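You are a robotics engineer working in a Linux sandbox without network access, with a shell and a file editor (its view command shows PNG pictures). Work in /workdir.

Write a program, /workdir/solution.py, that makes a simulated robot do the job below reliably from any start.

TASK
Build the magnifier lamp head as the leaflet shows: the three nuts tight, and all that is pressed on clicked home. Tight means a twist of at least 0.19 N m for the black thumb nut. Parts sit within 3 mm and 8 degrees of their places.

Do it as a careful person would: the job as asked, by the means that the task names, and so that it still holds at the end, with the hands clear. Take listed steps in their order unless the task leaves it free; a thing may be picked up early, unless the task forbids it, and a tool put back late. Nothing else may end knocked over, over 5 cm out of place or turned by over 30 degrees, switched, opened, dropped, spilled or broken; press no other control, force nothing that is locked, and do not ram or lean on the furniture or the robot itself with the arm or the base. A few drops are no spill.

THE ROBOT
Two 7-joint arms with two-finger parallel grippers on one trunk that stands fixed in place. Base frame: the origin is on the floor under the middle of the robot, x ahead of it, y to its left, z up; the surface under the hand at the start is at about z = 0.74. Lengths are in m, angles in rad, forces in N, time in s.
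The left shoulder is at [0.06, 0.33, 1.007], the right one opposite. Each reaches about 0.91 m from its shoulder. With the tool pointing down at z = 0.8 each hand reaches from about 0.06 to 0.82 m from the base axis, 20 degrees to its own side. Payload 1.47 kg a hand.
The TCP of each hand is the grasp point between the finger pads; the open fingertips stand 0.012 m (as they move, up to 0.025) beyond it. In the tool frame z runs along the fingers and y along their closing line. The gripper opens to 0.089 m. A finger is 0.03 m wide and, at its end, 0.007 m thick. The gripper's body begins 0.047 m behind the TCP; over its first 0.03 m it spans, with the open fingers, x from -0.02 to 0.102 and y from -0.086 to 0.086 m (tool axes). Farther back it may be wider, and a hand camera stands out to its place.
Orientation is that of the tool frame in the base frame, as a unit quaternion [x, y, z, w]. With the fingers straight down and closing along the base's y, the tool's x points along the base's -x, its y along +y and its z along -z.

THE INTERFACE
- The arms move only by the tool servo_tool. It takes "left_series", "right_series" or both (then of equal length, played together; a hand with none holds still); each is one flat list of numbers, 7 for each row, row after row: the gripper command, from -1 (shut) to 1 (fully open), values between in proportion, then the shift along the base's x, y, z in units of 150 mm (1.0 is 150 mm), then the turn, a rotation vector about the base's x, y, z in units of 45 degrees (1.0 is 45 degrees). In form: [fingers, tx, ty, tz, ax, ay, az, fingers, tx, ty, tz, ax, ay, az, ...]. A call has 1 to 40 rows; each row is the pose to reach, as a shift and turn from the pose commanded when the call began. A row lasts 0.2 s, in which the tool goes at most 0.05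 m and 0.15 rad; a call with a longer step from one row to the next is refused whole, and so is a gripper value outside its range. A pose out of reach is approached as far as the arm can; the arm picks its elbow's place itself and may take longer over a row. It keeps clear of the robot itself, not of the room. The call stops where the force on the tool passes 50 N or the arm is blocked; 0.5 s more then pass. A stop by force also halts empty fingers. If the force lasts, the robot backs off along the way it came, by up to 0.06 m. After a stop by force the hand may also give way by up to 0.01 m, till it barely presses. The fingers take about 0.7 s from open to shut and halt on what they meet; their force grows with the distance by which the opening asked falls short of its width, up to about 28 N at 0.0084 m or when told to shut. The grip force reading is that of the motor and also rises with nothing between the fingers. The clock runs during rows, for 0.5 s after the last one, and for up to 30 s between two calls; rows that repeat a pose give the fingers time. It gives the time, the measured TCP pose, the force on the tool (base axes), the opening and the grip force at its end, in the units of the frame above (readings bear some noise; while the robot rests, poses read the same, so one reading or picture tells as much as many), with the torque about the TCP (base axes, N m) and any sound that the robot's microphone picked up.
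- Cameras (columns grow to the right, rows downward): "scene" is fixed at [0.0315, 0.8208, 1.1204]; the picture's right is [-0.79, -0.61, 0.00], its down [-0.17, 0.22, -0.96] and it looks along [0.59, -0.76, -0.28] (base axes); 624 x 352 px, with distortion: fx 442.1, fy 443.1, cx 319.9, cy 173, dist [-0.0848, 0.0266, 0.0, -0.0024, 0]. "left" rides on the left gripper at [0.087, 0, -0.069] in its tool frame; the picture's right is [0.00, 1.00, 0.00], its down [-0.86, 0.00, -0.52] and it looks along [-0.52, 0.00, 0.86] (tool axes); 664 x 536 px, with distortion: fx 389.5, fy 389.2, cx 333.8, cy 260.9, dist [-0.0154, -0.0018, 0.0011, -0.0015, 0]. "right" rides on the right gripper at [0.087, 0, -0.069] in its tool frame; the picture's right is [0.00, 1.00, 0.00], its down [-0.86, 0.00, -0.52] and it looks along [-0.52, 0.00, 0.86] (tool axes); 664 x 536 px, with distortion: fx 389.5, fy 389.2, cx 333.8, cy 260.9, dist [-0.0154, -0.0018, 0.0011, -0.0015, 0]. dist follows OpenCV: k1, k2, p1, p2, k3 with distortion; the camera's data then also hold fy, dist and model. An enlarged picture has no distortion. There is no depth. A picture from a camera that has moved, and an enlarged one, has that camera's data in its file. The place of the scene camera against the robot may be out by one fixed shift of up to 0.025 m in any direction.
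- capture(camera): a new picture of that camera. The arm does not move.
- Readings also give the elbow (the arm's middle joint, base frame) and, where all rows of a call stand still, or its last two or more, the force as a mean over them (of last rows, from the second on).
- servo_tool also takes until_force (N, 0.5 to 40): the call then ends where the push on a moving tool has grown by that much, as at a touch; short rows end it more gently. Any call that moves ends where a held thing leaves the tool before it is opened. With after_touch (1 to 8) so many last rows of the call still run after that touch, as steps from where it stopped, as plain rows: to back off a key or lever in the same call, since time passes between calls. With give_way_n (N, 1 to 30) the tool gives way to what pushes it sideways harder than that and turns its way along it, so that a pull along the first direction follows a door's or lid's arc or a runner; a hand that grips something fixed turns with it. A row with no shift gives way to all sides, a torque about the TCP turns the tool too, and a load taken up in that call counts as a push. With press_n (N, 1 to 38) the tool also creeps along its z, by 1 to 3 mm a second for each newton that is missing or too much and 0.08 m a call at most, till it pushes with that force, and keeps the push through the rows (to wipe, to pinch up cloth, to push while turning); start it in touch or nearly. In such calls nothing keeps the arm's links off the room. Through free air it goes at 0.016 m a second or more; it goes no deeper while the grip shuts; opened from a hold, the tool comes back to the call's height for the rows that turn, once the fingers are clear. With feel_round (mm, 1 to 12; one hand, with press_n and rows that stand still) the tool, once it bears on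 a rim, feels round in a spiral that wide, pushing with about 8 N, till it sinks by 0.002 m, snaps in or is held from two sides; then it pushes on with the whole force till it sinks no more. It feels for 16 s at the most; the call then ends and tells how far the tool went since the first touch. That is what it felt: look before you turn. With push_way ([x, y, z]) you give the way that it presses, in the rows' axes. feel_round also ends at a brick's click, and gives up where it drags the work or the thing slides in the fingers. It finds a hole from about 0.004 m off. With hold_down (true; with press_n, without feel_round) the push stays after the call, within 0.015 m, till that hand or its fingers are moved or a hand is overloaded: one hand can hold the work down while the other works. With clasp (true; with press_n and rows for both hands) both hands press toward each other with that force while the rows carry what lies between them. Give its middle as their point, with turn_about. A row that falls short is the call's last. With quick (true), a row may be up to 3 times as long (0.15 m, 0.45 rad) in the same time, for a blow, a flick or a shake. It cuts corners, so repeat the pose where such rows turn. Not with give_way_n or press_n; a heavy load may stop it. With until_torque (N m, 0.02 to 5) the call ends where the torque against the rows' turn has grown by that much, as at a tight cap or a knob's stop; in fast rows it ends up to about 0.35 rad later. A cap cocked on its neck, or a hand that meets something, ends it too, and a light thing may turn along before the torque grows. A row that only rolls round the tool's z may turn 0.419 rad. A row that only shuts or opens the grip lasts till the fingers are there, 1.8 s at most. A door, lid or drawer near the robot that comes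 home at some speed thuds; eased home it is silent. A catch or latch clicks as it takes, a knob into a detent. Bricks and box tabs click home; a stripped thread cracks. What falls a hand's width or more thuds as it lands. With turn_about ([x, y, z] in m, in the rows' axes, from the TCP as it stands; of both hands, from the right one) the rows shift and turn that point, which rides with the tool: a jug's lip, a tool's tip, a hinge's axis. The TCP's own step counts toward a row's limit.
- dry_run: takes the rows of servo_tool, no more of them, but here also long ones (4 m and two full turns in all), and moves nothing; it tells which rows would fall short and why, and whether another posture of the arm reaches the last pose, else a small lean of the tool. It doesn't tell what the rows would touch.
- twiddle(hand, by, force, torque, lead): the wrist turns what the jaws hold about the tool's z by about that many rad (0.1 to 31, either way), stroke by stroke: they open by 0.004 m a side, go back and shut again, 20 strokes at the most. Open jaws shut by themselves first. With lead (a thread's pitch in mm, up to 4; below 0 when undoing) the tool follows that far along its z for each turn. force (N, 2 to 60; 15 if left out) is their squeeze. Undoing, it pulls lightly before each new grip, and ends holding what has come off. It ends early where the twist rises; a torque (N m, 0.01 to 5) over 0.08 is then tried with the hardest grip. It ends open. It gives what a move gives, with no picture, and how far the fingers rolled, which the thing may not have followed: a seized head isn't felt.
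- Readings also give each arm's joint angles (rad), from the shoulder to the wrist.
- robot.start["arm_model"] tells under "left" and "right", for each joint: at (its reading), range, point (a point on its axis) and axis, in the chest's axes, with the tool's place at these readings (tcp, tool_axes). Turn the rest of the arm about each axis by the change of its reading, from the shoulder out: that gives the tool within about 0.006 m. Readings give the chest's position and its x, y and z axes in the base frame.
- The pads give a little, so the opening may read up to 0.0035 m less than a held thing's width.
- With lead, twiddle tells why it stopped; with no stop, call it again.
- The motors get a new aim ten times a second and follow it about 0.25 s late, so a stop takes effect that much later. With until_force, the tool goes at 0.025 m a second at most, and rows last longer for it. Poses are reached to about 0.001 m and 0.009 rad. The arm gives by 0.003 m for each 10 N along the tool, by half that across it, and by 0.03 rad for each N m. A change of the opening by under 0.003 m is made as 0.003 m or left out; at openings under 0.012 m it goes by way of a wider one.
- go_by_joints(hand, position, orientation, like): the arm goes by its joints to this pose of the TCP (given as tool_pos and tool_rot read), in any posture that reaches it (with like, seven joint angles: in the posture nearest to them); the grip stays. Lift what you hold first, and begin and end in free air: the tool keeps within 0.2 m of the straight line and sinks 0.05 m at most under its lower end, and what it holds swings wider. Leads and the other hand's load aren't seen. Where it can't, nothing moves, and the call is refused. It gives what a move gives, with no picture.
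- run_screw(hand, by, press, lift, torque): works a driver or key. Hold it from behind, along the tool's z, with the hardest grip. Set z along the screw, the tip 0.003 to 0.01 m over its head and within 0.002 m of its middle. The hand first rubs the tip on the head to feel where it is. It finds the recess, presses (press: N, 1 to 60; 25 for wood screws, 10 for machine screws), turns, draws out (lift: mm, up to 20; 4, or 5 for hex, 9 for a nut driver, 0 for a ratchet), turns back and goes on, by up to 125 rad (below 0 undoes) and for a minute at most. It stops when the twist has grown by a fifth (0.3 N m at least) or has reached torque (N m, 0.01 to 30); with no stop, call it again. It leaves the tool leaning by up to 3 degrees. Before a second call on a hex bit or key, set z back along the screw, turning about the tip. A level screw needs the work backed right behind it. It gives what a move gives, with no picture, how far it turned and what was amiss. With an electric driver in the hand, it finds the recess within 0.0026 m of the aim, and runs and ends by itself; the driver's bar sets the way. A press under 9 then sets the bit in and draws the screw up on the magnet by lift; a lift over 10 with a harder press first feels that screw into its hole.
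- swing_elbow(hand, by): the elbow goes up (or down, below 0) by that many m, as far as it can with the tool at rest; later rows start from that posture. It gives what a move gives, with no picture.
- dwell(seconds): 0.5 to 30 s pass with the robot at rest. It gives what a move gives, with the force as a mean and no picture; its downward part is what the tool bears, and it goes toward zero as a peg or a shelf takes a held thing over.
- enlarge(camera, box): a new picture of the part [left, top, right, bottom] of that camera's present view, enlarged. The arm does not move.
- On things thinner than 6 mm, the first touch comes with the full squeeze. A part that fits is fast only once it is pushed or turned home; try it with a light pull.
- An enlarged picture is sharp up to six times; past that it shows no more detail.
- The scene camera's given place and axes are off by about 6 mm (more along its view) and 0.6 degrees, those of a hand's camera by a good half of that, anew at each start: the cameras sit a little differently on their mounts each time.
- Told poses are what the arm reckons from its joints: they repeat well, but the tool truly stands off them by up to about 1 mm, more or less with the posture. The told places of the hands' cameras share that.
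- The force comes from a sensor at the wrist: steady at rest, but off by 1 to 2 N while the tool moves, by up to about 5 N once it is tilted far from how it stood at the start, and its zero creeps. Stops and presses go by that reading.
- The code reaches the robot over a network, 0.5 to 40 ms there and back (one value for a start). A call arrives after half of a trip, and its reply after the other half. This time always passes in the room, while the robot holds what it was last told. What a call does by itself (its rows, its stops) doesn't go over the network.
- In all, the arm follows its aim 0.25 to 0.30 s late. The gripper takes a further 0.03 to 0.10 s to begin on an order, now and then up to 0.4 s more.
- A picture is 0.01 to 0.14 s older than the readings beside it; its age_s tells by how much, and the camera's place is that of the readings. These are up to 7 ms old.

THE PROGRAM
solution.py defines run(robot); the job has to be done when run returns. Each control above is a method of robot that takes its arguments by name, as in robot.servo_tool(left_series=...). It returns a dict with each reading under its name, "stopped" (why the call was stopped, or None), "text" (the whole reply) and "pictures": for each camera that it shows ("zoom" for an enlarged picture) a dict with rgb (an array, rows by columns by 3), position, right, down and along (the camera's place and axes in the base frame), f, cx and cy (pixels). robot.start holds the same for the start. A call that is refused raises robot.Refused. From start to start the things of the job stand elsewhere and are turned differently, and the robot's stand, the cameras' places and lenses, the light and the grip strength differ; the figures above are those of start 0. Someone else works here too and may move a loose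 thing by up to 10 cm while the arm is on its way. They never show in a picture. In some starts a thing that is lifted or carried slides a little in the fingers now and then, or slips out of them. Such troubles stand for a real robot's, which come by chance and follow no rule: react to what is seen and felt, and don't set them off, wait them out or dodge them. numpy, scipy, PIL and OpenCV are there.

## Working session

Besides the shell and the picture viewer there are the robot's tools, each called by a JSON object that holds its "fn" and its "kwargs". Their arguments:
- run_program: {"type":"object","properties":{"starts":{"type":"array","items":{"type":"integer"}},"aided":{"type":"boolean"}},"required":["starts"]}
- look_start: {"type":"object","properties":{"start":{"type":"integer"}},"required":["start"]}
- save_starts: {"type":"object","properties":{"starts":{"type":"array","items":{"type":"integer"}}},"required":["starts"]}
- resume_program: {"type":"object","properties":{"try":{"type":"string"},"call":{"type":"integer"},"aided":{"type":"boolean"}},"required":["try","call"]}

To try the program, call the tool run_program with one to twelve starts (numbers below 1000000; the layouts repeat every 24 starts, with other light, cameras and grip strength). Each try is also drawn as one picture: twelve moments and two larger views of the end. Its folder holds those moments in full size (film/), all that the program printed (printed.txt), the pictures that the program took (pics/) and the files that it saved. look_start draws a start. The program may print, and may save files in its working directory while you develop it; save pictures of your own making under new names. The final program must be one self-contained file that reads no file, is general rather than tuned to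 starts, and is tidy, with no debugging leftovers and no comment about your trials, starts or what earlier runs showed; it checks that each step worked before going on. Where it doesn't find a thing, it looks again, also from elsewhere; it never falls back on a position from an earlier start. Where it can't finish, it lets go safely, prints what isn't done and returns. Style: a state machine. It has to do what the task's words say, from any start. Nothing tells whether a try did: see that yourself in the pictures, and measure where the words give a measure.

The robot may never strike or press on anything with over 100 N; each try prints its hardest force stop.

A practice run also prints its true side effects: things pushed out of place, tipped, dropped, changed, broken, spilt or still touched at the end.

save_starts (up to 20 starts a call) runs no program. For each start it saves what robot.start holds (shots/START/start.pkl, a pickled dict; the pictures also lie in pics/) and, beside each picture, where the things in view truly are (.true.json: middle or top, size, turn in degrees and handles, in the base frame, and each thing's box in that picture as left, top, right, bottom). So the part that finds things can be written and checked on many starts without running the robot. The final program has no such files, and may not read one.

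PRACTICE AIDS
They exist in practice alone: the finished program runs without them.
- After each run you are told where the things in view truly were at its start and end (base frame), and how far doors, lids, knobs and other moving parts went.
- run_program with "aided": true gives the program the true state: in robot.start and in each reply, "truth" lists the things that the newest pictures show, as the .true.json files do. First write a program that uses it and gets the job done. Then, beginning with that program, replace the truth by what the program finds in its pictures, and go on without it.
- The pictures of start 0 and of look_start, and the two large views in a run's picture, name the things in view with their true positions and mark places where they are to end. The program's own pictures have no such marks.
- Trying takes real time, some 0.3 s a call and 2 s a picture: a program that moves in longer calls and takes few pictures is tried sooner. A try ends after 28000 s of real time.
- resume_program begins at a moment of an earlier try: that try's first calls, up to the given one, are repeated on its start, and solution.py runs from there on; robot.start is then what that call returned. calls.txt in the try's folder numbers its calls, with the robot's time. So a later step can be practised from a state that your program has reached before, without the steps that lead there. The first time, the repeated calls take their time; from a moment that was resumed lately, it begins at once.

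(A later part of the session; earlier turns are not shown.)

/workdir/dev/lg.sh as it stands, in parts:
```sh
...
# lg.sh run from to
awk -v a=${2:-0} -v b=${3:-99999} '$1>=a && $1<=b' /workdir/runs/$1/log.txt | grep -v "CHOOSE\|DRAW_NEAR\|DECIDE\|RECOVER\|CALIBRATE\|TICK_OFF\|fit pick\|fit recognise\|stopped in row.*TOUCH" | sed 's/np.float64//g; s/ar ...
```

{"fn": "run_program", "kwargs": {"starts": [33,35,38,39,40,41,42,43,48,49,57,59], "aided": true}}

```text
start 33: the program ran to its end; ended at 3049 s after 2388 calls; force stops 0; side effects: none; picture: runs/043_start33/film.png
truly, at the start (base frame, m): cushion ring middle [0.783, -0.354, 0.754], turned 174.0 degrees; magnifier lens middle [0.671, -0.323, 0.757], turned -90.0 degrees; clamp ring middle [0.81, -0.181, 0.756], turned 93.0 degrees; black thumb nut middle [0.641, -0.403, 0.749], turned -18.0 degrees; black thumb nut middle [0.551, -0.155, 0.757], turned 20.0 degrees; black thumb nut middle [0.589, -0.307, 0.757], turned 87.0 degrees; yellow bulb unit middle [0.653, 0.138, 0.759], turned -89.0 degrees; yellow bulb unit middle [0.514, 0.302, 0.749], turned -92.0 degrees; yellow bulb unit middle [0.575, 0.217, 0.759], turned 7.0 degrees; purple bulb unit middle [0.552, 0.337, 0.759], turned 15.0 degrees; purple bulb unit middle [0.52, 0.041, 0.749], turned -61.0 degrees; purple bulb unit middle [0.538, 0.419, 0.749], turned 59.0 degrees; lamp driver middle [0.696, -0.15, 0.76], turned -85.0 degrees; red plug-in fuse middle [0.719, -0.207, 0.755], turned 122.0 degrees; neck hood middle [0.819, 0.087, 0.768], turned -90.0 degrees; dimmer knob middle [0.819, -0.071, 0.758], turned -90.0 degrees
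truly, at the end (base frame, m): cushion ring middle [0.621, -0.007, 0.762], turned -153.0 degrees; magnifier lens middle [0.621, -0.008, 0.774], turned -59.0 degrees; clamp ring middle [0.616, -0.016, 0.788], turned 151.0 degrees; black thumb nut middle [0.592, -0.06, 0.792], turned 0.0 degrees; black thumb nut middle [0.681, -0.007, 0.792], turned -6.0 degrees; black thumb nut middle [0.591, 0.044, 0.792], turned 98.0 degrees; yellow bulb unit middle [0.693, 0.036, 0.767], turned -91.0 degrees; yellow bulb unit middle [0.548, 0.033, 0.767], turned 5.0 degrees; yellow bulb unit middle [0.623, -0.092, 0.767], turned -13.0 degrees; purple bulb unit middle [0.62, 0.076, 0.767], turned -4.0 degrees; purple bulb unit middle [0.549, -0.051, 0.767], turned -60.0 degrees; purple bulb unit middle [0.695, -0.048, 0.767], turned 10.0 degrees; lamp driver middle [0.752, -0.005, 0.769], turned -89.0 degrees; red plug-in fuse middle [0.784, -0.005, 0.768], turned 91.0 degrees; neck hood middle [0.764, -0.005, 0.777], turned -89.0 degrees; dimmer knob middle [0.764, -0.005, 0.794], turned -89.0 degrees
INSPECT: the yellow bulb unit is not where it was
ALIGN: the yellow bulb unit has moved in the fingers
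open 0 slack 0
time 3049.1 calls 2388 views 321

start 35: the program ran to its end; ended at 2939 s after 2354 calls; force stops 0; side effects: none; picture: runs/043_start35/film.png
truly, at the start (base frame, m): cushion ring middle [0.545, -0.349, 0.754], turned 144.0 degrees; magnifier lens middle [0.73, -0.312, 0.757], turned -9.0 degrees; clamp ring middle [0.791, -0.183, 0.756], turned -90.0 degrees; black thumb nut middle [0.597, 0.197, 0.757], turned 28.0 degrees; black thumb nut middle [0.522, 0.052, 0.747], turned 52.0 degrees; black thumb nut middle [0.563, -0.254, 0.757], turned 82.0 degrees; yellow bulb unit middle [0.681, 0.159, 0.759], turned 114.0 degrees; yellow bulb unit middle [0.576, 0.417, 0.749], turned 94.0 degrees; yellow bulb unit middle [0.542, 0.302, 0.759], turned 154.0 degrees; purple bulb unit middle [0.517, 0.42, 0.749], turned -84.0 degrees; purple bulb unit middle [0.518, 0.135, 0.749], turned 115.0 degrees; purple bulb unit middle [0.664, 0.209, 0.759], turned 129.0 degrees; lamp driver middle [0.519, -0.147, 0.755], turned -56.0 degrees; red plug-in fuse middle [0.686, -0.237, 0.755], turned -142.0 degrees; neck hood middle [0.819, 0.087, 0.768], turned -90.0 degrees; dimmer knob middle [0.701, -0.182, 0.758], turned -5.0 degrees
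truly, at the end (base frame, m): cushion ring middle [0.626, -0.018, 0.762], turned 173.0 degrees; magnifier lens middle [0.626, -0.018, 0.774], turned 19.0 degrees; clamp ring middle [0.637, -0.017, 0.788], turned -90.0 degrees; black thumb nut middle [0.686, -0.018, 0.792], turned -34.0 degrees; black thumb nut middle [0.596, -0.07, 0.792], turned 28.0 degrees; black thumb nut middle [0.597, 0.034, 0.792], turned 84.0 degrees; yellow bulb unit middle [0.554, 0.025, 0.767], turned 104.0 degrees; yellow bulb unit middle [0.626, -0.102, 0.767], turned 49.0 degrees; yellow bulb unit middle [0.7, 0.023, 0.767], turned 126.0 degrees; purple bulb unit middle [0.699, -0.061, 0.767], turned -133.0 degrees; purple bulb unit middle [0.553, -0.059, 0.767], turned -24.0 degrees; purple bulb unit middle [0.627, 0.066, 0.767], turned 109.0 degrees; lamp driver middle [0.757, -0.019, 0.769], turned -91.0 degrees; neck hood middle [0.769, -0.019, 0.777], turned -91.0 degrees; dimmer knob middle [0.769, -0.019, 0.794], turned 9.0 degrees; diffuser ring middle [0.626, -0.018, 0.782], turned -127.0 degrees
ALIGN: the diffuser ring has moved in the fingers
open 0 slack 0
time 2939.2 calls 2354 views 296

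start 38: the program ran to its end; ended at 2732 s after 2210 calls; force stops 0; side effects: none; picture: runs/043_start38/film.png
truly, at the start (base frame, m): cushion ring middle [0.791, -0.268, 0.754], turned 175.0 degrees; magnifier lens middle [0.527, -0.292, 0.757], turned -23.0 degrees; clamp ring middle [0.741, -0.133, 0.756], turned -90.0 degrees; black thumb nut middle [0.478, -0.175, 0.752], turned 106.0 degrees; black thumb nut middle [0.469, -0.107, 0.747], turned -138.0 degrees; black thumb nut middle [0.625, -0.192, 0.757], turned -80.0 degrees; yellow bulb unit middle [0.577, 0.184, 0.759], turned 164.0 degrees; yellow bulb unit middle [0.467, 0.096, 0.749], turned 172.0 degrees; yellow bulb unit middle [0.53, 0.477, 0.749], turned 178.0 degrees; purple bulb unit middle [0.549, 0.282, 0.759], turned 11.0 degrees; purple bulb unit middle [0.469, 0.208, 0.749], turned -88.0 degrees; purple bulb unit middle [0.491, 0.404, 0.759], turned 138.0 degrees; lamp driver middle [0.667, -0.339, 0.76], turned -2.0 degrees; red plug-in fuse middle [0.711, -0.227, 0.755], turned 26.0 degrees; neck hood middle [0.769, 0.137, 0.768], turned -90.0 degrees; dimmer knob middle [0.769, -0.021, 0.758], turned -90.0 degrees
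truly, at the end (base frame, m): cushion ring middle [0.603, 0.057, 0.762], turned -152.0 degrees; magnifier lens middle [0.604, 0.058, 0.774], turned 7.0 degrees; clamp ring middle [0.614, 0.058, 0.788], turned -90.0 degrees; black thumb nut middle [0.664, 0.058, 0.792], turned -84.0 degrees; black thumb nut middle [0.574, 0.11, 0.792], turned -146.0 degrees; black thumb nut middle [0.573, 0.006, 0.792], turned -106.0 degrees; yellow bulb unit middle [0.603, -0.026, 0.767], turned 140.0 degrees; yellow bulb unit middle [0.531, 0.1, 0.767], turned -53.0 degrees; yellow bulb unit middle [0.677, 0.099, 0.767], turned 77.0 degrees; purple bulb unit middle [0.604, 0.142, 0.767], turned -3.0 degrees; purple bulb unit middle [0.676, 0.015, 0.767], turned 64.0 degrees; purple bulb unit middle [0.531, 0.016, 0.767], turned 101.0 degrees; red plug-in fuse middle [0.767, 0.057, 0.768], turned 90.0 degrees; neck hood middle [0.747, 0.057, 0.777], turned -90.0 degrees; dimmer knob middle [0.747, 0.057, 0.794], turned -88.0 degrees; diffuser ring middle [0.604, 0.058, 0.782], turned -105.0 degrees
ALIGN: the diffuser ring has moved in the fingers
open 0 slack 0
time 2731.7 calls 2210 views 282

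start 39: the program ran to its end; ended at 2778 s after 2220 calls; force stops 0; side effects: none; picture: runs/043_start39/film.png
truly, at the start (base frame, m): cushion ring middle [0.646, -0.373, 0.754], turned -90.0 degrees; magnifier lens middle [0.491, -0.411, 0.757], turned 93.0 degrees; clamp ring middle [0.625, -0.244, 0.756], turned 89.0 degrees; black thumb nut middle [0.375, -0.05, 0.749], turned 86.0 degrees; black thumb nut middle [0.431, -0.243, 0.757], turned -90.0 degrees; black thumb nut middle [0.566, -0.381, 0.757], turned 3.0 degrees; yellow bulb unit middle [0.539, 0.127, 0.759], turned 33.0 degrees; yellow bulb unit middle [0.368, 0.059, 0.749], turned 168.0 degrees; yellow bulb unit middle [0.574, 0.141, 0.759], turned -89.0 degrees; purple bulb unit middle [0.398, 0.249, 0.759], turned 12.0 degrees; purple bulb unit middle [0.377, 0.187, 0.749], turned -75.0 degrees; purple bulb unit middle [0.399, 0.137, 0.759], turned -50.0 degrees; lamp driver middle [0.459, -0.194, 0.76], turned -135.0 degrees; red plug-in fuse middle [0.404, -0.304, 0.755], turned -145.0 degrees; neck hood middle [0.669, 0.037, 0.768], turned -90.0 degrees; dimmer knob middle [0.669, -0.121, 0.758], turned -90.0 degrees
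truly, at the end (base frame, m): cushion ring middle [0.505, -0.042, 0.762], turned -48.0 degrees; magnifier lens middle [0.505, -0.042, 0.774], turned 135.0 degrees; clamp ring middle [0.5, -0.051, 0.788], turned 149.0 degrees; black thumb nut middle [0.565, -0.043, 0.792], turned 125.0 degrees; black thumb nut middle [0.474, -0.093, 0.792], turned -101.0 degrees; black thumb nut middle [0.476, 0.011, 0.792], turned 29.0 degrees; yellow bulb unit middle [0.433, 0.002, 0.767], turned 8.0 degrees; yellow bulb unit middle [0.504, -0.126, 0.767], turned 85.0 degrees; yellow bulb unit middle [0.578, -0.001, 0.767], turned -90.0 degrees; purple bulb unit middle [0.577, -0.085, 0.767], turned -8.0 degrees; purple bulb unit middle [0.432, -0.082, 0.767], turned -99.0 degrees; purple bulb unit middle [0.506, 0.042, 0.767], turned -52.0 degrees; neck hood middle [0.648, -0.044, 0.777], turned -91.0 degrees; dimmer knob middle [0.648, -0.044, 0.794], turned -94.0 degrees; diffuser ring middle [0.505, -0.042, 0.782], turned 148.0 degrees; blue plug middle [0.48, -0.639, 0.746], turned 90.0 degrees
ALIGN: the purple bulb unit has moved in the fingers
open 0 slack 0
time 2777.6 calls 2220 views 283

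start 40: the program ran to its end; ended at 2815 s after 2313 calls; force stops 0; side effects: none; picture: runs/043_start40/film.png
truly, at the start (base frame, m): cushion ring middle [0.546, -0.373, 0.754], turned -90.0 degrees; magnifier lens middle [0.421, -0.373, 0.757], turned -90.0 degrees; clamp ring middle [0.531, -0.241, 0.756], turned -102.0 degrees; black thumb nut middle [0.276, -0.262, 0.749], turned -65.0 degrees; black thumb nut middle [0.376, -0.198, 0.757], turned 75.0 degrees; black thumb nut middle [0.342, -0.273, 0.757], turned -61.0 degrees; yellow bulb unit middle [0.356, 0.091, 0.759], turned 142.0 degrees; yellow bulb unit middle [0.27, 0.323, 0.749], turned 94.0 degrees; yellow bulb unit middle [0.331, 0.217, 0.759], turned 91.0 degrees; purple bulb unit middle [0.277, 0.101, 0.749], turned -13.0 degrees; purple bulb unit middle [0.27, 0.299, 0.749], turned -89.0 degrees; purple bulb unit middle [0.364, 0.263, 0.759], turned 160.0 degrees; lamp driver middle [0.269, -0.105, 0.755], turned -7.0 degrees; red plug-in fuse middle [0.312, -0.359, 0.755], turned -161.0 degrees; neck hood middle [0.569, 0.037, 0.768], turned -90.0 degrees; dimmer knob middle [0.631, -0.312, 0.748], turned -47.0 degrees
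truly, at the end (base frame, m): cushion ring middle [0.404, -0.042, 0.762], turned -46.0 degrees; magnifier lens middle [0.405, -0.041, 0.774], turned -50.0 degrees; clamp ring middle [0.415, -0.042, 0.788], turned -92.0 degrees; black thumb nut middle [0.376, 0.011, 0.792], turned -13.0 degrees; black thumb nut middle [0.373, -0.093, 0.792], turned 68.0 degrees; black thumb nut middle [0.464, -0.043, 0.792], turned -67.0 degrees; yellow bulb unit middle [0.402, -0.126, 0.767], turned 114.0 degrees; yellow bulb unit middle [0.333, 0.002, 0.767], turned 54.0 degrees; yellow bulb unit middle [0.478, -0.002, 0.767], turned 69.0 degrees; purple bulb unit middle [0.33, -0.082, 0.767], turned -19.0 degrees; purple bulb unit middle [0.476, -0.086, 0.767], turned 109.0 degrees; purple bulb unit middle [0.406, 0.042, 0.767], turned 147.0 degrees; lamp driver middle [0.535, -0.045, 0.769], turned -92.0 degrees; neck hood middle [0.547, -0.046, 0.777], turned -92.0 degrees; dimmer knob middle [0.547, -0.046, 0.794], turned -6.0 degrees; diffuser ring middle [0.404, -0.042, 0.782], turned -120.0 degrees
ALIGN: the yellow bulb unit has moved in the fingers
open 0 slack 0
time 2815.3 calls 2313 views 290

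start 41: the program ran to its end; ended at 2596 s after 2127 calls; force stops 0; side effects: none; picture: runs/043_start41/film.png
truly, at the start (base frame, m): cushion ring middle [0.646, -0.373, 0.754], turned -90.0 degrees; magnifier lens middle [0.457, -0.384, 0.757], turned 1.0 degrees; clamp ring middle [0.665, -0.229, 0.756], turned -169.0 degrees; black thumb nut middle [0.729, -0.361, 0.747], turned -86.0 degrees; black thumb nut middle [0.395, -0.233, 0.757], turned 178.0 degrees; black thumb nut middle [0.468, -0.305, 0.757], turned 125.0 degrees; yellow bulb unit middle [0.549, 0.086, 0.759], turned -53.0 degrees; yellow bulb unit middle [0.416, 0.289, 0.759], turned -82.0 degrees; yellow bulb unit middle [0.497, 0.35, 0.759], turned 19.0 degrees; purple bulb unit middle [0.434, 0.175, 0.759], turned -79.0 degrees; purple bulb unit middle [0.402, 0.25, 0.759], turned 144.0 degrees; purple bulb unit middle [0.414, 0.094, 0.759], turned 71.0 degrees; lamp driver middle [0.662, -0.458, 0.755], turned 173.0 degrees; red plug-in fuse middle [0.542, -0.319, 0.755], turned -106.0 degrees; neck hood middle [0.669, 0.037, 0.768], turned -90.0 degrees; dimmer knob middle [0.669, -0.121, 0.758], turned -90.0 degrees
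truly, at the end (base frame, m): cushion ring middle [0.504, -0.042, 0.762], turned -49.0 degrees; magnifier lens middle [0.505, -0.042, 0.774], turned 32.0 degrees; clamp ring middle [0.516, -0.042, 0.788], turned -91.0 degrees; black thumb nut middle [0.474, -0.093, 0.792], turned -81.0 degrees; black thumb nut middle [0.476, 0.01, 0.792], turned -174.0 degrees; black thumb nut middle [0.565, -0.043, 0.792], turned 117.0 degrees; yellow bulb unit middle [0.503, -0.126, 0.767], turned -69.0 degrees; yellow bulb unit middle [0.578, -0.001, 0.767], turned -102.0 degrees; yellow bulb unit middle [0.433, 0.001, 0.767], turned -20.0 degrees; purple bulb unit middle [0.577, -0.085, 0.767], turned -90.0 degrees; purple bulb unit middle [0.507, 0.042, 0.767], turned 119.0 degrees; purple bulb unit middle [0.431, -0.083, 0.767], turned 64.0 degrees; red plug-in fuse middle [0.668, -0.045, 0.768], turned 89.0 degrees; neck hood middle [0.648, -0.045, 0.777], turned -91.0 degrees; dimmer knob middle [0.648, -0.045, 0.794], turned -79.0 degrees; diffuser ring middle [0.505, -0.042, 0.782], turned -118.0 degrees
open 0 slack 0
time 2596.1 calls 2127 views 262

start 42: the program ran to its end; ended at 2718 s after 2210 calls; force stops 0; side effects: none; picture: runs/043_start42/film.png
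truly, at the start (base frame, m): cushion ring middle [0.8, -0.276, 0.754], turned -145.0 degrees; magnifier lens middle [0.518, -0.291, 0.757], turned 52.0 degrees; clamp ring middle [0.741, -0.133, 0.756], turned -90.0 degrees; black thumb nut middle [0.629, -0.135, 0.757], turned -57.0 degrees; black thumb nut middle [0.473, -0.107, 0.747], turned -143.0 degrees; black thumb nut middle [0.656, -0.216, 0.757], turned 94.0 degrees; yellow bulb unit middle [0.539, 0.197, 0.759], turned -90.0 degrees; yellow bulb unit middle [0.474, 0.183, 0.749], turned 134.0 degrees; yellow bulb unit middle [0.46, 0.249, 0.749], turned 89.0 degrees; purple bulb unit middle [0.488, 0.318, 0.759], turned 39.0 degrees; purple bulb unit middle [0.493, 0.416, 0.759], turned -136.0 degrees; purple bulb unit middle [0.548, 0.482, 0.749], turned -4.0 degrees; lamp driver middle [0.586, -0.079, 0.76], turned -104.0 degrees; red plug-in fuse middle [0.645, -0.274, 0.755], turned 68.0 degrees; neck hood middle [0.769, 0.137, 0.768], turned -90.0 degrees; dimmer knob middle [0.469, 0.069, 0.748], turned -104.0 degrees
truly, at the end (base frame, m): cushion ring middle [0.603, 0.058, 0.762], turned -116.0 degrees; magnifier lens middle [0.604, 0.059, 0.774], turned 76.0 degrees; clamp ring middle [0.614, 0.058, 0.788], turned -90.0 degrees; black thumb nut middle [0.573, 0.007, 0.792], turned -69.0 degrees; black thumb nut middle [0.574, 0.11, 0.792], turned -150.0 degrees; black thumb nut middle [0.663, 0.058, 0.792], turned 97.0 degrees; yellow bulb unit middle [0.531, 0.101, 0.767], turned -96.0 degrees; yellow bulb unit middle [0.603, -0.026, 0.767], turned 47.0 degrees; yellow bulb unit middle [0.676, 0.1, 0.767], turned -154.0 degrees; purple bulb unit middle [0.604, 0.142, 0.767], turned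 17.0 degrees; purple bulb unit middle [0.53, 0.017, 0.767], turned 173.0 degrees; purple bulb unit middle [0.676, 0.016, 0.767], turned -103.0 degrees; lamp driver middle [0.734, 0.058, 0.769], turned -90.0 degrees; neck hood middle [0.746, 0.058, 0.777], turned -90.0 degrees; dimmer knob middle [0.746, 0.058, 0.794], turned -90.0 degrees; diffuser ring middle [0.603, 0.058, 0.782], turned -120.0 degrees
INSPECT: the thumb nut is not where it was
open 0 slack 0
time 2718.0 calls 2210 views 290

start 43: the program ran to its end; ended at 2647 s after 2135 calls; force stops 0; side effects: none; picture: runs/043_start43/film.png
truly, at the start (base frame, m): cushion ring middle [0.621, -0.4, 0.754], turned -88.0 degrees; magnifier lens middle [0.418, -0.387, 0.757], turned 79.0 degrees; clamp ring middle [0.641, -0.233, 0.756], turned -90.0 degrees; black thumb nut middle [0.553, -0.234, 0.757], turned 106.0 degrees; black thumb nut middle [0.372, -0.195, 0.747], turned -104.0 degrees; black thumb nut middle [0.403, -0.294, 0.757], turned -8.0 degrees; yellow bulb unit middle [0.439, 0.097, 0.759], turned -90.0 degrees; yellow bulb unit middle [0.413, 0.292, 0.759], turned -96.0 degrees; yellow bulb unit middle [0.53, 0.377, 0.749], turned -1.0 degrees; purple bulb unit middle [0.39, 0.355, 0.759], turned -27.0 degrees; purple bulb unit middle [0.371, 0.279, 0.749], turned -27.0 degrees; purple bulb unit middle [0.372, 0.169, 0.749], turned -89.0 degrees; lamp driver middle [0.356, -0.098, 0.75], turned 121.0 degrees; red plug-in fuse middle [0.694, -0.329, 0.755], turned -137.0 degrees; neck hood middle [0.669, 0.037, 0.768], turned -90.0 degrees; dimmer knob middle [0.669, -0.121, 0.758], turned -90.0 degrees
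truly, at the end (base frame, m): cushion ring middle [0.504, -0.045, 0.762], turned -57.0 degrees; magnifier lens middle [0.504, -0.044, 0.774], turned 123.0 degrees; clamp ring middle [0.514, -0.044, 0.788], turned -91.0 degrees; black thumb nut middle [0.473, -0.096, 0.792], turned 97.0 degrees; black thumb nut middle [0.475, 0.008, 0.792], turned -114.0 degrees; black thumb nut middle [0.564, -0.045, 0.792], turned -9.0 degrees; yellow bulb unit middle [0.503, -0.129, 0.767], turned -109.0 degrees; yellow bulb unit middle [0.432, -0.002, 0.767], turned -133.0 degrees; yellow bulb unit middle [0.577, -0.004, 0.767], turned -35.0 degrees; purple bulb unit middle [0.576, -0.088, 0.767], turned -78.0 degrees; purple bulb unit middle [0.431, -0.086, 0.767], turned -166.0 degrees; purple bulb unit middle [0.505, 0.039, 0.767], turned 86.0 degrees; lamp driver middle [0.635, -0.047, 0.769], turned 89.0 degrees; red plug-in fuse middle [0.667, -0.047, 0.768], turned 89.0 degrees; neck hood middle [0.647, -0.047, 0.777], turned -91.0 degrees; dimmer knob middle [0.647, -0.047, 0.795], turned -73.0 degrees
open 0 slack 0
time 2646.8 calls 2135 views 262

start 48: the program ran to its end; ended at 2618 s after 2147 calls; force stops 0; side effects: none; picture: runs/043_start48/film.png
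truly, at the start (base frame, m): cushion ring middle [0.712, -0.314, 0.754], turned -44.0 degrees; magnifier lens middle [0.526, -0.309, 0.757], turned 35.0 degrees; clamp ring middle [0.741, -0.133, 0.756], turned -90.0 degrees; black thumb nut middle [0.473, 0.191, 0.752], turned 92.0 degrees; black thumb nut middle [0.467, -0.019, 0.747], turned 45.0 degrees; black thumb nut middle [0.567, -0.191, 0.757], turned -98.0 degrees; yellow bulb unit middle [0.539, 0.197, 0.759], turned -90.0 degrees; yellow bulb unit middle [0.626, 0.469, 0.749], turned -40.0 degrees; yellow bulb unit middle [0.502, 0.287, 0.759], turned 111.0 degrees; purple bulb unit middle [0.489, 0.345, 0.759], turned -44.0 degrees; purple bulb unit middle [0.509, 0.425, 0.759], turned 92.0 degrees; purple bulb unit middle [0.552, 0.475, 0.749], turned -154.0 degrees; lamp driver middle [0.612, -0.116, 0.76], turned 119.0 degrees; red plug-in fuse middle [0.669, -0.23, 0.755], turned -160.0 degrees; neck hood middle [0.769, 0.137, 0.768], turned -90.0 degrees; dimmer knob middle [0.769, -0.021, 0.758], turned -90.0 degrees
truly, at the end (base frame, m): cushion ring middle [0.603, 0.059, 0.762], turned -12.0 degrees; magnifier lens middle [0.604, 0.059, 0.774], turned 66.0 degrees; clamp ring middle [0.613, 0.059, 0.788], turned -90.0 degrees; black thumb nut middle [0.573, 0.007, 0.792], turned -26.0 degrees; black thumb nut middle [0.663, 0.059, 0.792], turned 27.0 degrees; black thumb nut middle [0.573, 0.111, 0.792], turned -91.0 degrees; yellow bulb unit middle [0.53, 0.101, 0.767], turned -102.0 degrees; yellow bulb unit middle [0.603, -0.025, 0.767], turned -96.0 degrees; yellow bulb unit middle [0.676, 0.101, 0.767], turned 90.0 degrees; purple bulb unit middle [0.676, 0.017, 0.767], turned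 -67.0 degrees; purple bulb unit middle [0.53, 0.017, 0.767], turned 39.0 degrees; purple bulb unit middle [0.603, 0.143, 0.767], turned 36.0 degrees; lamp driver middle [0.734, 0.059, 0.769], turned 90.0 degrees; red plug-in fuse middle [0.766, 0.059, 0.768], turned 91.0 degrees; neck hood middle [0.746, 0.059, 0.777], turned -90.0 degrees; dimmer knob middle [0.746, 0.059, 0.794], turned -82.0 degrees
open 0 slack 0
time 2617.6 calls 2147 views 262

start 49: the program ran to its end; ended at 3368 s after 2670 calls; force stops 0; side effects: none; picture: runs/043_start49/film.png
truly, at the start (base frame, m): cushion ring middle [0.789, -0.276, 0.754], turned -128.0 degrees; magnifier lens middle [0.636, -0.3, 0.757], turned -66.0 degrees; clamp ring middle [0.741, -0.133, 0.756], turned -90.0 degrees; black thumb nut middle [0.541, -0.093, 0.757], turned 5.0 degrees; black thumb nut middle [0.476, 0.037, 0.749], turned 29.0 degrees; black thumb nut middle [0.63, -0.188, 0.757], turned 158.0 degrees; yellow bulb unit middle [0.564, 0.212, 0.759], turned -55.0 degrees; yellow bulb unit middle [0.488, 0.293, 0.759], turned -17.0 degrees; yellow bulb unit middle [0.522, 0.344, 0.759], turned -173.0 degrees; purple bulb unit middle [0.565, 0.258, 0.759], turned 56.0 degrees; purple bulb unit middle [0.496, 0.422, 0.759], turned -84.0 degrees; purple bulb unit middle [0.472, 0.343, 0.749], turned -67.0 degrees; lamp driver middle [0.63, -0.093, 0.76], turned -118.0 degrees; red plug-in fuse middle [0.548, -0.252, 0.755], turned -62.0 degrees; neck hood middle [0.769, 0.137, 0.768], turned -90.0 degrees; dimmer knob middle [0.769, -0.021, 0.758], turned -90.0 degrees
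truly, at the end (base frame, m): cushion ring middle [0.604, 0.058, 0.762], turned -98.0 degrees; magnifier lens middle [0.605, 0.058, 0.774], turned -38.0 degrees; clamp ring middle [0.615, 0.058, 0.788], turned -90.0 degrees; black thumb nut middle [0.664, 0.058, 0.792], turned -6.0 degrees; black thumb nut middle [0.574, 0.006, 0.792], turned 21.0 degrees; black thumb nut middle [0.574, 0.109, 0.792], turned 165.0 degrees; yellow bulb unit middle [0.604, -0.026, 0.767], turned -72.0 degrees; yellow bulb unit middle [0.677, 0.1, 0.767], turned -36.0 degrees; yellow bulb unit middle [0.532, 0.099, 0.767], turned 157.0 degrees; purple bulb unit middle [0.532, 0.015, 0.767], turned 26.0 degrees; purple bulb unit middle [0.677, 0.016, 0.767], turned -122.0 degrees; purple bulb unit middle [0.604, 0.142, 0.767], turned 20.0 degrees; lamp driver middle [0.735, 0.058, 0.769], turned -90.0 degrees; neck hood middle [0.747, 0.058, 0.777], turned -90.0 degrees; dimmer knob middle [0.747, 0.058, 0.794], turned -92.0 degrees; diffuser ring middle [0.604, 0.058, 0.782], turned -117.0 degrees
INSPECT: the thumb nut is not where it was
INSPECT: the thumb nut is not where it was
PRESS: the left hand did not get where it was sent
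PRESS: the left hand did not get where it was sent
PRESS: the left hand did not get where it was sent
PRESS: the left hand did not get where it was sent
PRESS: the left hand did not get where it was sent
open 0 slack 0
time 3367.9 calls 2670 views 397

start 57: the program ran to its end; ended at 2767 s after 2228 calls; force stops 0; side effects: none; picture: runs/043_start57/film.png
truly, at the start (base frame, m): cushion ring middle [0.783, -0.354, 0.754], turned 174.0 degrees; magnifier lens middle [0.671, -0.323, 0.757], turned -90.0 degrees; clamp ring middle [0.81, -0.181, 0.756], turned 93.0 degrees; black thumb nut middle [0.641, -0.403, 0.749], turned -18.0 degrees; black thumb nut middle [0.551, -0.155, 0.757], turned 20.0 degrees; black thumb nut middle [0.589, -0.307, 0.757], turned 87.0 degrees; yellow bulb unit middle [0.653, 0.138, 0.759], turned -89.0 degrees; yellow bulb unit middle [0.514, 0.302, 0.749], turned -92.0 degrees; yellow bulb unit middle [0.575, 0.217, 0.759], turned 7.0 degrees; purple bulb unit middle [0.552, 0.337, 0.759], turned 15.0 degrees; purple bulb unit middle [0.52, 0.041, 0.749], turned -61.0 degrees; purple bulb unit middle [0.538, 0.419, 0.749], turned 59.0 degrees; lamp driver middle [0.696, -0.15, 0.76], turned -85.0 degrees; red plug-in fuse middle [0.719, -0.207, 0.755], turned 122.0 degrees; neck hood middle [0.819, 0.087, 0.768], turned -90.0 degrees; dimmer knob middle [0.819, -0.071, 0.758], turned -90.0 degrees
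truly, at the end (base frame, m): cushion ring middle [0.621, -0.009, 0.762], turned -160.0 degrees; magnifier lens middle [0.621, -0.008, 0.774], turned -60.0 degrees; clamp ring middle [0.617, -0.018, 0.788], turned 150.0 degrees; black thumb nut middle [0.591, 0.043, 0.792], turned 4.0 degrees; black thumb nut middle [0.682, -0.008, 0.792], turned -10.0 degrees; black thumb nut middle [0.592, -0.061, 0.792], turned 83.0 degrees; yellow bulb unit middle [0.622, -0.093, 0.767], turned -110.0 degrees; yellow bulb unit middle [0.694, 0.034, 0.767], turned 50.0 degrees; yellow bulb unit middle [0.549, 0.033, 0.767], turned -8.0 degrees; purple bulb unit middle [0.694, -0.05, 0.767], turned -24.0 degrees; purple bulb unit middle [0.549, -0.051, 0.767], turned -70.0 degrees; purple bulb unit middle [0.621, 0.075, 0.767], turned -123.0 degrees; red plug-in fuse middle [0.785, -0.008, 0.768], turned 90.0 degrees; neck hood middle [0.765, -0.008, 0.777], turned -90.0 degrees; dimmer knob middle [0.765, -0.008, 0.794], turned -89.0 degrees; diffuser ring middle [0.622, -0.009, 0.782], turned -119.0 degrees
open 0 slack 0
time 2767.2 calls 2228 views 286

start 59: the program ran to its end; ended at 2848 s after 2233 calls; force stops 0; side effects: none; picture: runs/043_start59/film.png
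truly, at the start (base frame, m): cushion ring middle [0.545, -0.349, 0.754], turned 144.0 degrees; magnifier lens middle [0.73, -0.312, 0.757], turned -9.0 degrees; clamp ring middle [0.791, -0.183, 0.756], turned -90.0 degrees; black thumb nut middle [0.597, 0.197, 0.757], turned 28.0 degrees; black thumb nut middle [0.522, 0.052, 0.747], turned 52.0 degrees; black thumb nut middle [0.563, -0.254, 0.757], turned 82.0 degrees; yellow bulb unit middle [0.681, 0.159, 0.759], turned 114.0 degrees; yellow bulb unit middle [0.576, 0.417, 0.749], turned 94.0 degrees; yellow bulb unit middle [0.542, 0.302, 0.759], turned 154.0 degrees; purple bulb unit middle [0.517, 0.42, 0.749], turned -84.0 degrees; purple bulb unit middle [0.518, 0.135, 0.749], turned 115.0 degrees; purple bulb unit middle [0.664, 0.209, 0.759], turned 129.0 degrees; lamp driver middle [0.519, -0.147, 0.755], turned -56.0 degrees; red plug-in fuse middle [0.686, -0.237, 0.755], turned -142.0 degrees; neck hood middle [0.819, 0.087, 0.768], turned -90.0 degrees; dimmer knob middle [0.701, -0.182, 0.758], turned -5.0 degrees
truly, at the end (base frame, m): cushion ring middle [0.627, -0.02, 0.762], turned 173.0 degrees; magnifier lens middle [0.627, -0.019, 0.774], turned 20.0 degrees; clamp ring middle [0.638, -0.019, 0.788], turned -90.0 degrees; black thumb nut middle [0.687, -0.02, 0.792], turned -25.0 degrees; black thumb nut middle [0.598, 0.033, 0.792], turned 30.0 degrees; black thumb nut middle [0.597, -0.071, 0.792], turned 70.0 degrees; yellow bulb unit middle [0.555, 0.023, 0.767], turned 94.0 degrees; yellow bulb unit middle [0.627, -0.103, 0.767], turned 46.0 degrees; yellow bulb unit middle [0.7, 0.022, 0.767], turned 133.0 degrees; purple bulb unit middle [0.628, 0.065, 0.767], turned -118.0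 degrees; purple bulb unit middle [0.554, -0.061, 0.767], turned -10.0 degrees; purple bulb unit middle [0.7, -0.062, 0.767], turned 98.0 degrees; neck hood middle [0.77, -0.02, 0.777], turned -91.0 degrees; dimmer knob middle [0.77, -0.02, 0.794], turned 9.0 degrees; diffuser ring middle [0.627, -0.019, 0.782], turned -118.0 degrees
open 0 slack 0
time 2848.2 calls 2233 views 281
```

```bash
cd /workdir; F='s/np.float64//g; s/array//g; s/  */ /g'; echo == 49; n=$(grep -n "TROUBLE the left hand did not" runs/043_start49/log.txt | head -1 | cut -d: -f1); sed -n "$((n-26)),$((n+2))p" runs/043_start49/log.txt | grep -v "CHOOSE\|DECIDE\|fit recog\|fit pick" | sed "$F" | cut -c1-210; echo ...;  awk -v n=$n 'NR>n' runs/043_start49/log.txt | grep "PRESS\|JOINTS\|TROUBLE\|pushed\|DONE\|dry" | sed "$F" | cut -c1-150 | head -24
```

```text
== 49
 2688.7 fit refit [296] 188/210 moved [ 0.2 0.1 -0.1] [-0. -0. -0.1] at [604.8 57.5 750.5]
 2692.8 fit see_hold [297] 32/38 moved [ 0.3 0.2 -0.1] [ 0.1 -0.1 0.2] 0.0s TRUE [748. 58. 807.] T0 y-90.0 seen [748.1 58.6 806.8]
 2692.8 fit refit [298] 1/1 moved [ 0.1 -0. -0. ] [ 0. 0. -0.] at [604.9 57.5 750.5]
 2692.8 fit refit [298] 1/1 moved [ 0.1 -0. -0. ] [ 0. 0. -0.] at [604.9 57.5 750.5]
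 2692.8 INSERT neck hood #2167 l tw 33/27 elbow 1.14 [ 0.3 0.2 -0.3]
 2702.2 #2178 l {'until_force': 3} [743.4 57.7 794.8] F [0.2, 0.2, 0.0] Tz -0.05 gap 0.0488 stopped in row 17 (left hand): TOUCHe now lies on the row's 
 2707.2 touch 3 [743.4 57.6 794.5] [ 0.1 0.2 -0.1] height 9.3
 2707.2 #2180 l {'press_n': 9} [743.4 57.9 794.5] F [-0.7, 0.2, 7.7] Tz -0.03 gap 0.0488 
 2708.5 #2181 l {'press_n': 17} [742.9 58. 794.4] F [0.8, -0.5, 15.3] Tz -0.04 gap 0.0488 
 2712.1 pushed (9, 17) [743.5 58. 794.4] [-0.2 0. 3.5] False height 9.2
 2712.1 #2185 l {'press_n': 24} [742.8 57.8 794.4] F [0.7, 0.0, 20.3] Tz -0.06 gap 0.0488 
 2713.4 #2186 l {'press_n': 31} [742.5 58.1 793. ] F [1.5, 0.1, 28.8] Tz -0.06 gap 0.0488 
 2717.0 pushed (24, 31) [742.9 58. 793.7] [0.8 0. 6.6] False height 8.6
 2718.4 INSPECT neck hood #2190 l tw 35/27 elbow 1.13 [ 0.3 0.2 -0.3]
 2732.1 recognise neck hood [299, 300, 301] (([747.7, 58.2, 777.8]), 0.2, (0.1)) was [747.9 57.7 777.3] TRUE [747. 58. 778.] T0 y-90.0 0.4s
 2732.1 PRESS neck hood #2202 l tw -103/-115 elbow 1.12 [ 0.1 0.6 -0.6]
 2736.4 fit refit [302] 119/124 moved [0.2 0.1 0.1] [ 0. -0. -0.1] at [605.1 57.7 750.6]
 2741.3 #2211 l {'until_force': 3} [751.2 53.5 815. ] F [0.0, -0.1, 0.9] Tz -0.05 gap 0.0176 stopped in row 9 (left hand): TOUCHe now lies on the row's l
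 2744.9 touch 3 [751.2 53.4 814.7] [-0.1 0. 0.7] 
 2744.9 #2213 l {'press_n': 15} [750.8 53.5 814.5] F [0.4, -0.6, 12.5] Tz -0.05 gap 0.0176 
 2746.2 #2214 l {'press_n': 24} [750. 53.2 813.9] F [1.0, 0.1, 22.0] Tz -0.07 gap 0.0184 
 2747.6 #2215 l {'press_n': 31} [748.1 52.8 813.3] F [1.0, -1.2, 29.5] Tz -0.04 gap 0.0164 heard: snap
 2749.6 #2216 l {'press_n': 31} [747.9 53. 813.3] F [4.4, -2.7, 30.4] Tz -0.04 gap 0.0159 
 2753.2 pushed (15, 24, 31, 38) [749.8 52.9 813.1] [-0.9 -0.3 8.3] True 
 2753.2 #2220 l {} [747.8 53.8 842.7] F [-0.1, 0.1, -0.1] Tz -0.05 gap 0.0176 stopped in row 3 (left hand): the held thing left the tool; the commanded pose is now the measured one
 2754.4 TROUBLE the left hand did not get where it was sent
 2754.4 RECOVER neck hood #2220 l tw -40/-53 elbow 1.14 [-0. 0.5 -0.2]
 2756.5 CALIBRATE neck hood #2222 l tw -40/-53 elbow 1.15 [-0. 0.5 -0.2]
...
 2814.2 PRESS neck hood #2263 l tw -82/-90 elbow 1.13 [ 0.2 0.4 -0.3]
 2832.9 pushed (15, 24, 31, 38) [748. 54.6 813.7] [0.2 0.3 2.2] False 
 2833.5 TROUBLE the left hand did not get where it was sent
 2928.1 PRESS neck hood #2331 l tw 87/90 elbow 1.13 [ 0.4 -0.1 0.1]
 2944.9 pushed (15, 24, 31, 38) [750.9 60.8 813.3] [-0.9 -0.3 2.4] False 
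 2945.7 TROUBLE the left hand did not get where it was sent
 3010.7 PRESS neck hood #2387 l tw -103/-115 elbow 1.12 [ 0.1 0.6 -0.6]
 3031.8 pushed (15, 24, 31, 38) [747.7 54.2 813.6] [0.2 0.3 0.8] False 
 3032.4 TROUBLE the left hand did not get where it was sent
 3095.7 PRESS neck hood #2447 l tw 130/140 elbow 1.13 [ 0.6 -0.5 0.4]
 3114.0 pushed (15, 24, 31, 38) [749.7 60.7 812.7] [-0.6 -0.2 2.9] False 
 3114.8 TROUBLE the left hand did not get where it was sent
 3183.9 PRESS neck hood #2513 l tw 90/90 elbow 1.13 [0.4 0. 0. ]
 3200.8 pushed (15, 24, 31, 38) [750.4 60.7 813. ] [-0.6 -0.8 1.5] False 
 3211.3 DONE neck hood [748.1 57.9 777.3] TRUE [747. 58. 777.] T0 y-90.0
 3268.6 pushed (9, 17) [741.1 56.3 818.9] [-1.6 0.3 5.2] False height 37.7
 3274.8 pushed (24, 31) [739.8 56.2 813.3] [ 0.5 -0.5 7.4] True height 32.1
 3278.5 DONE dimmer knob [747.7 58. 793.6] TRUE [747. 58. 794.] T0 y-92.0
 3330.4 PRESS_WITH_BOTH diffuser ring #2647 l tw -104/-115 elbow 1.23 [ 0. 0.6 -0.3]
 3361.4 DONE diffuser ring [604.4 57.6 781.3] TRUE none
```

```bash
cd /workdir; F='s/np.float64//g; s/array//g; s/  */ /g'; echo == 43 knob; awk '/INSERT dimmer/{p=1} p; /DONE dimmer/{exit}' runs/043_start43/log.txt | sed "$F" | cut -c1-190 | tail -12; for r in 042_start32 043_start35 043_start38; do echo == $r; grep -B3 "TROUBLE the diffuser" runs/$r/log.txt | grep see_hold | sed "$F" | cut -c1-200; done; echo == all diffuser holds; for r in runs/04[23]_start*; do awk '/ALIGN diffuser/{p=1} p && /see_hold/{print; p=0}' $r/log.txt | sed "$F" | awk '{printf "%s ", $5}'; echo -n "| "; done
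```

```text
== 43 knob
 2531.7 #2044 r {'until_force': 3} [646.9 -45.2 818.3] F [0.3, -1.1, 0.0] Tz 0.0 gap 0.0218 stopped in row 9 (right hand): TOUCHe now lies on the row's 
 2535.0 touch 3 [647. -45.2 818.6] [ 0.3 -1.2 -0.3] height 37.8
 2535.0 #2046 r {'press_n': 9} [646.9 -45.3 818.1] F [-0.6, -1.4, 9.2] Tz 0.01 gap 0.0218 
 2536.3 #2047 r {'press_n': 17} [646.7 -45.5 818. ] F [0.0, -1.3, 17.0] Tz 0.01 gap 0.0218 
 2540.0 pushed (9, 17) [647.1 -45.5 818.5] [ 0.4 -0.8 3.2] False height 37.7
 2540.0 #2051 r {'press_n': 24} [646.9 -45.7 817.9] F [-0.7, -0.8, 21.4] Tz 0.0 gap 0.0218 
 2541.3 #2052 r {'press_n': 31} [644.2 -46. 808.4] F [4.3, 2.0, 21.7] Tz 0.0 gap 0.0207 heard: snap
 2542.7 #2053 r {'press_n': 31} [644.2 -46. 808.3] F [6.1, 2.7, 28.5] Tz 0.01 gap 0.0207 
 2546.3 pushed (24, 31) [644.6 -45.8 808.6] [1.2 0.8 4.9] True height 27.8
 2546.3 #2057 r {} [644.5 -45.9 808.5] F [0.3, -0.9, -0.1] Tz 0.01 gap 0.0274 heard: pop
 2547.9 TICK_OFF dimmer knob #2057 r tw -36/-27 elbow 1.17 [ 0.2 0.3 -0.3]
 2550.2 DONE dimmer knob [646.4 -45.4 793.8] TRUE [647. -47. 795.] T0 y-73.0
== 042_start32
 2678.5 fit see_hold [263] 30/51 moved [ 0.4 0.1 -0.2] [ 0.3 -0.4 0. ] 0.5s TRUE none seen [604.5 56.4 796.8]
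== 043_start35
 2762.9 fit see_hold [272] 21/52 moved [-0.1 0.1 0.1] [-0.1 -0.9 -0. ] 0.4s TRUE none seen [626.2 -19.3 795.9]
== 043_start38
 2557.6 fit see_hold [258] 29/52 moved [ 0. 0.2 -0. ] [ 0.3 -0.3 0.1] 0.4s TRUE none seen [604. 57. 795.9]
== all diffuser holds
47/54 | 43/49 | 41/54 | 53/56 | 39/47 | 50/54 | 30/51 45/52 | | 41/46 | | 50/51 | 40/55 | 42/46 | 21/52 42/52 | 29/52 50/53 | 51/53 | 50/57 | 39/51 | 48/51 | 39/46 | 45/51 | 46/49 | 48/51 | 36/47 | 
```

```bash
cd /workdir; ls; wc -l src/*; grep -n "pop" runs/04[0-3]*/log.txt | cut -c1-260 | head -40
```

```text
dev
lib0.py
lib1.py
mont.py
pics
runs
shots
solution.py
src
src_bak_0240
src_bak_0330
src_bak_0350
src_bak_0530
src_bak_2233
src_bak_2335
start0
   259 src/a_geometry.py
   245 src/b_parts.py
   464 src/c_vision.py
   364 src/d_arm.py
   250 src/e_bench.py
   327 src/f_plans.py
   728 src/g_job.py
  2637 total
runs/043_start43/log.txt:661: 2546.3    #2057 r {} [644.5 -45.9 808.5] F [0.3, -0.9, -0.1] Tz 0.01 gap 0.0274 heard: pop
```

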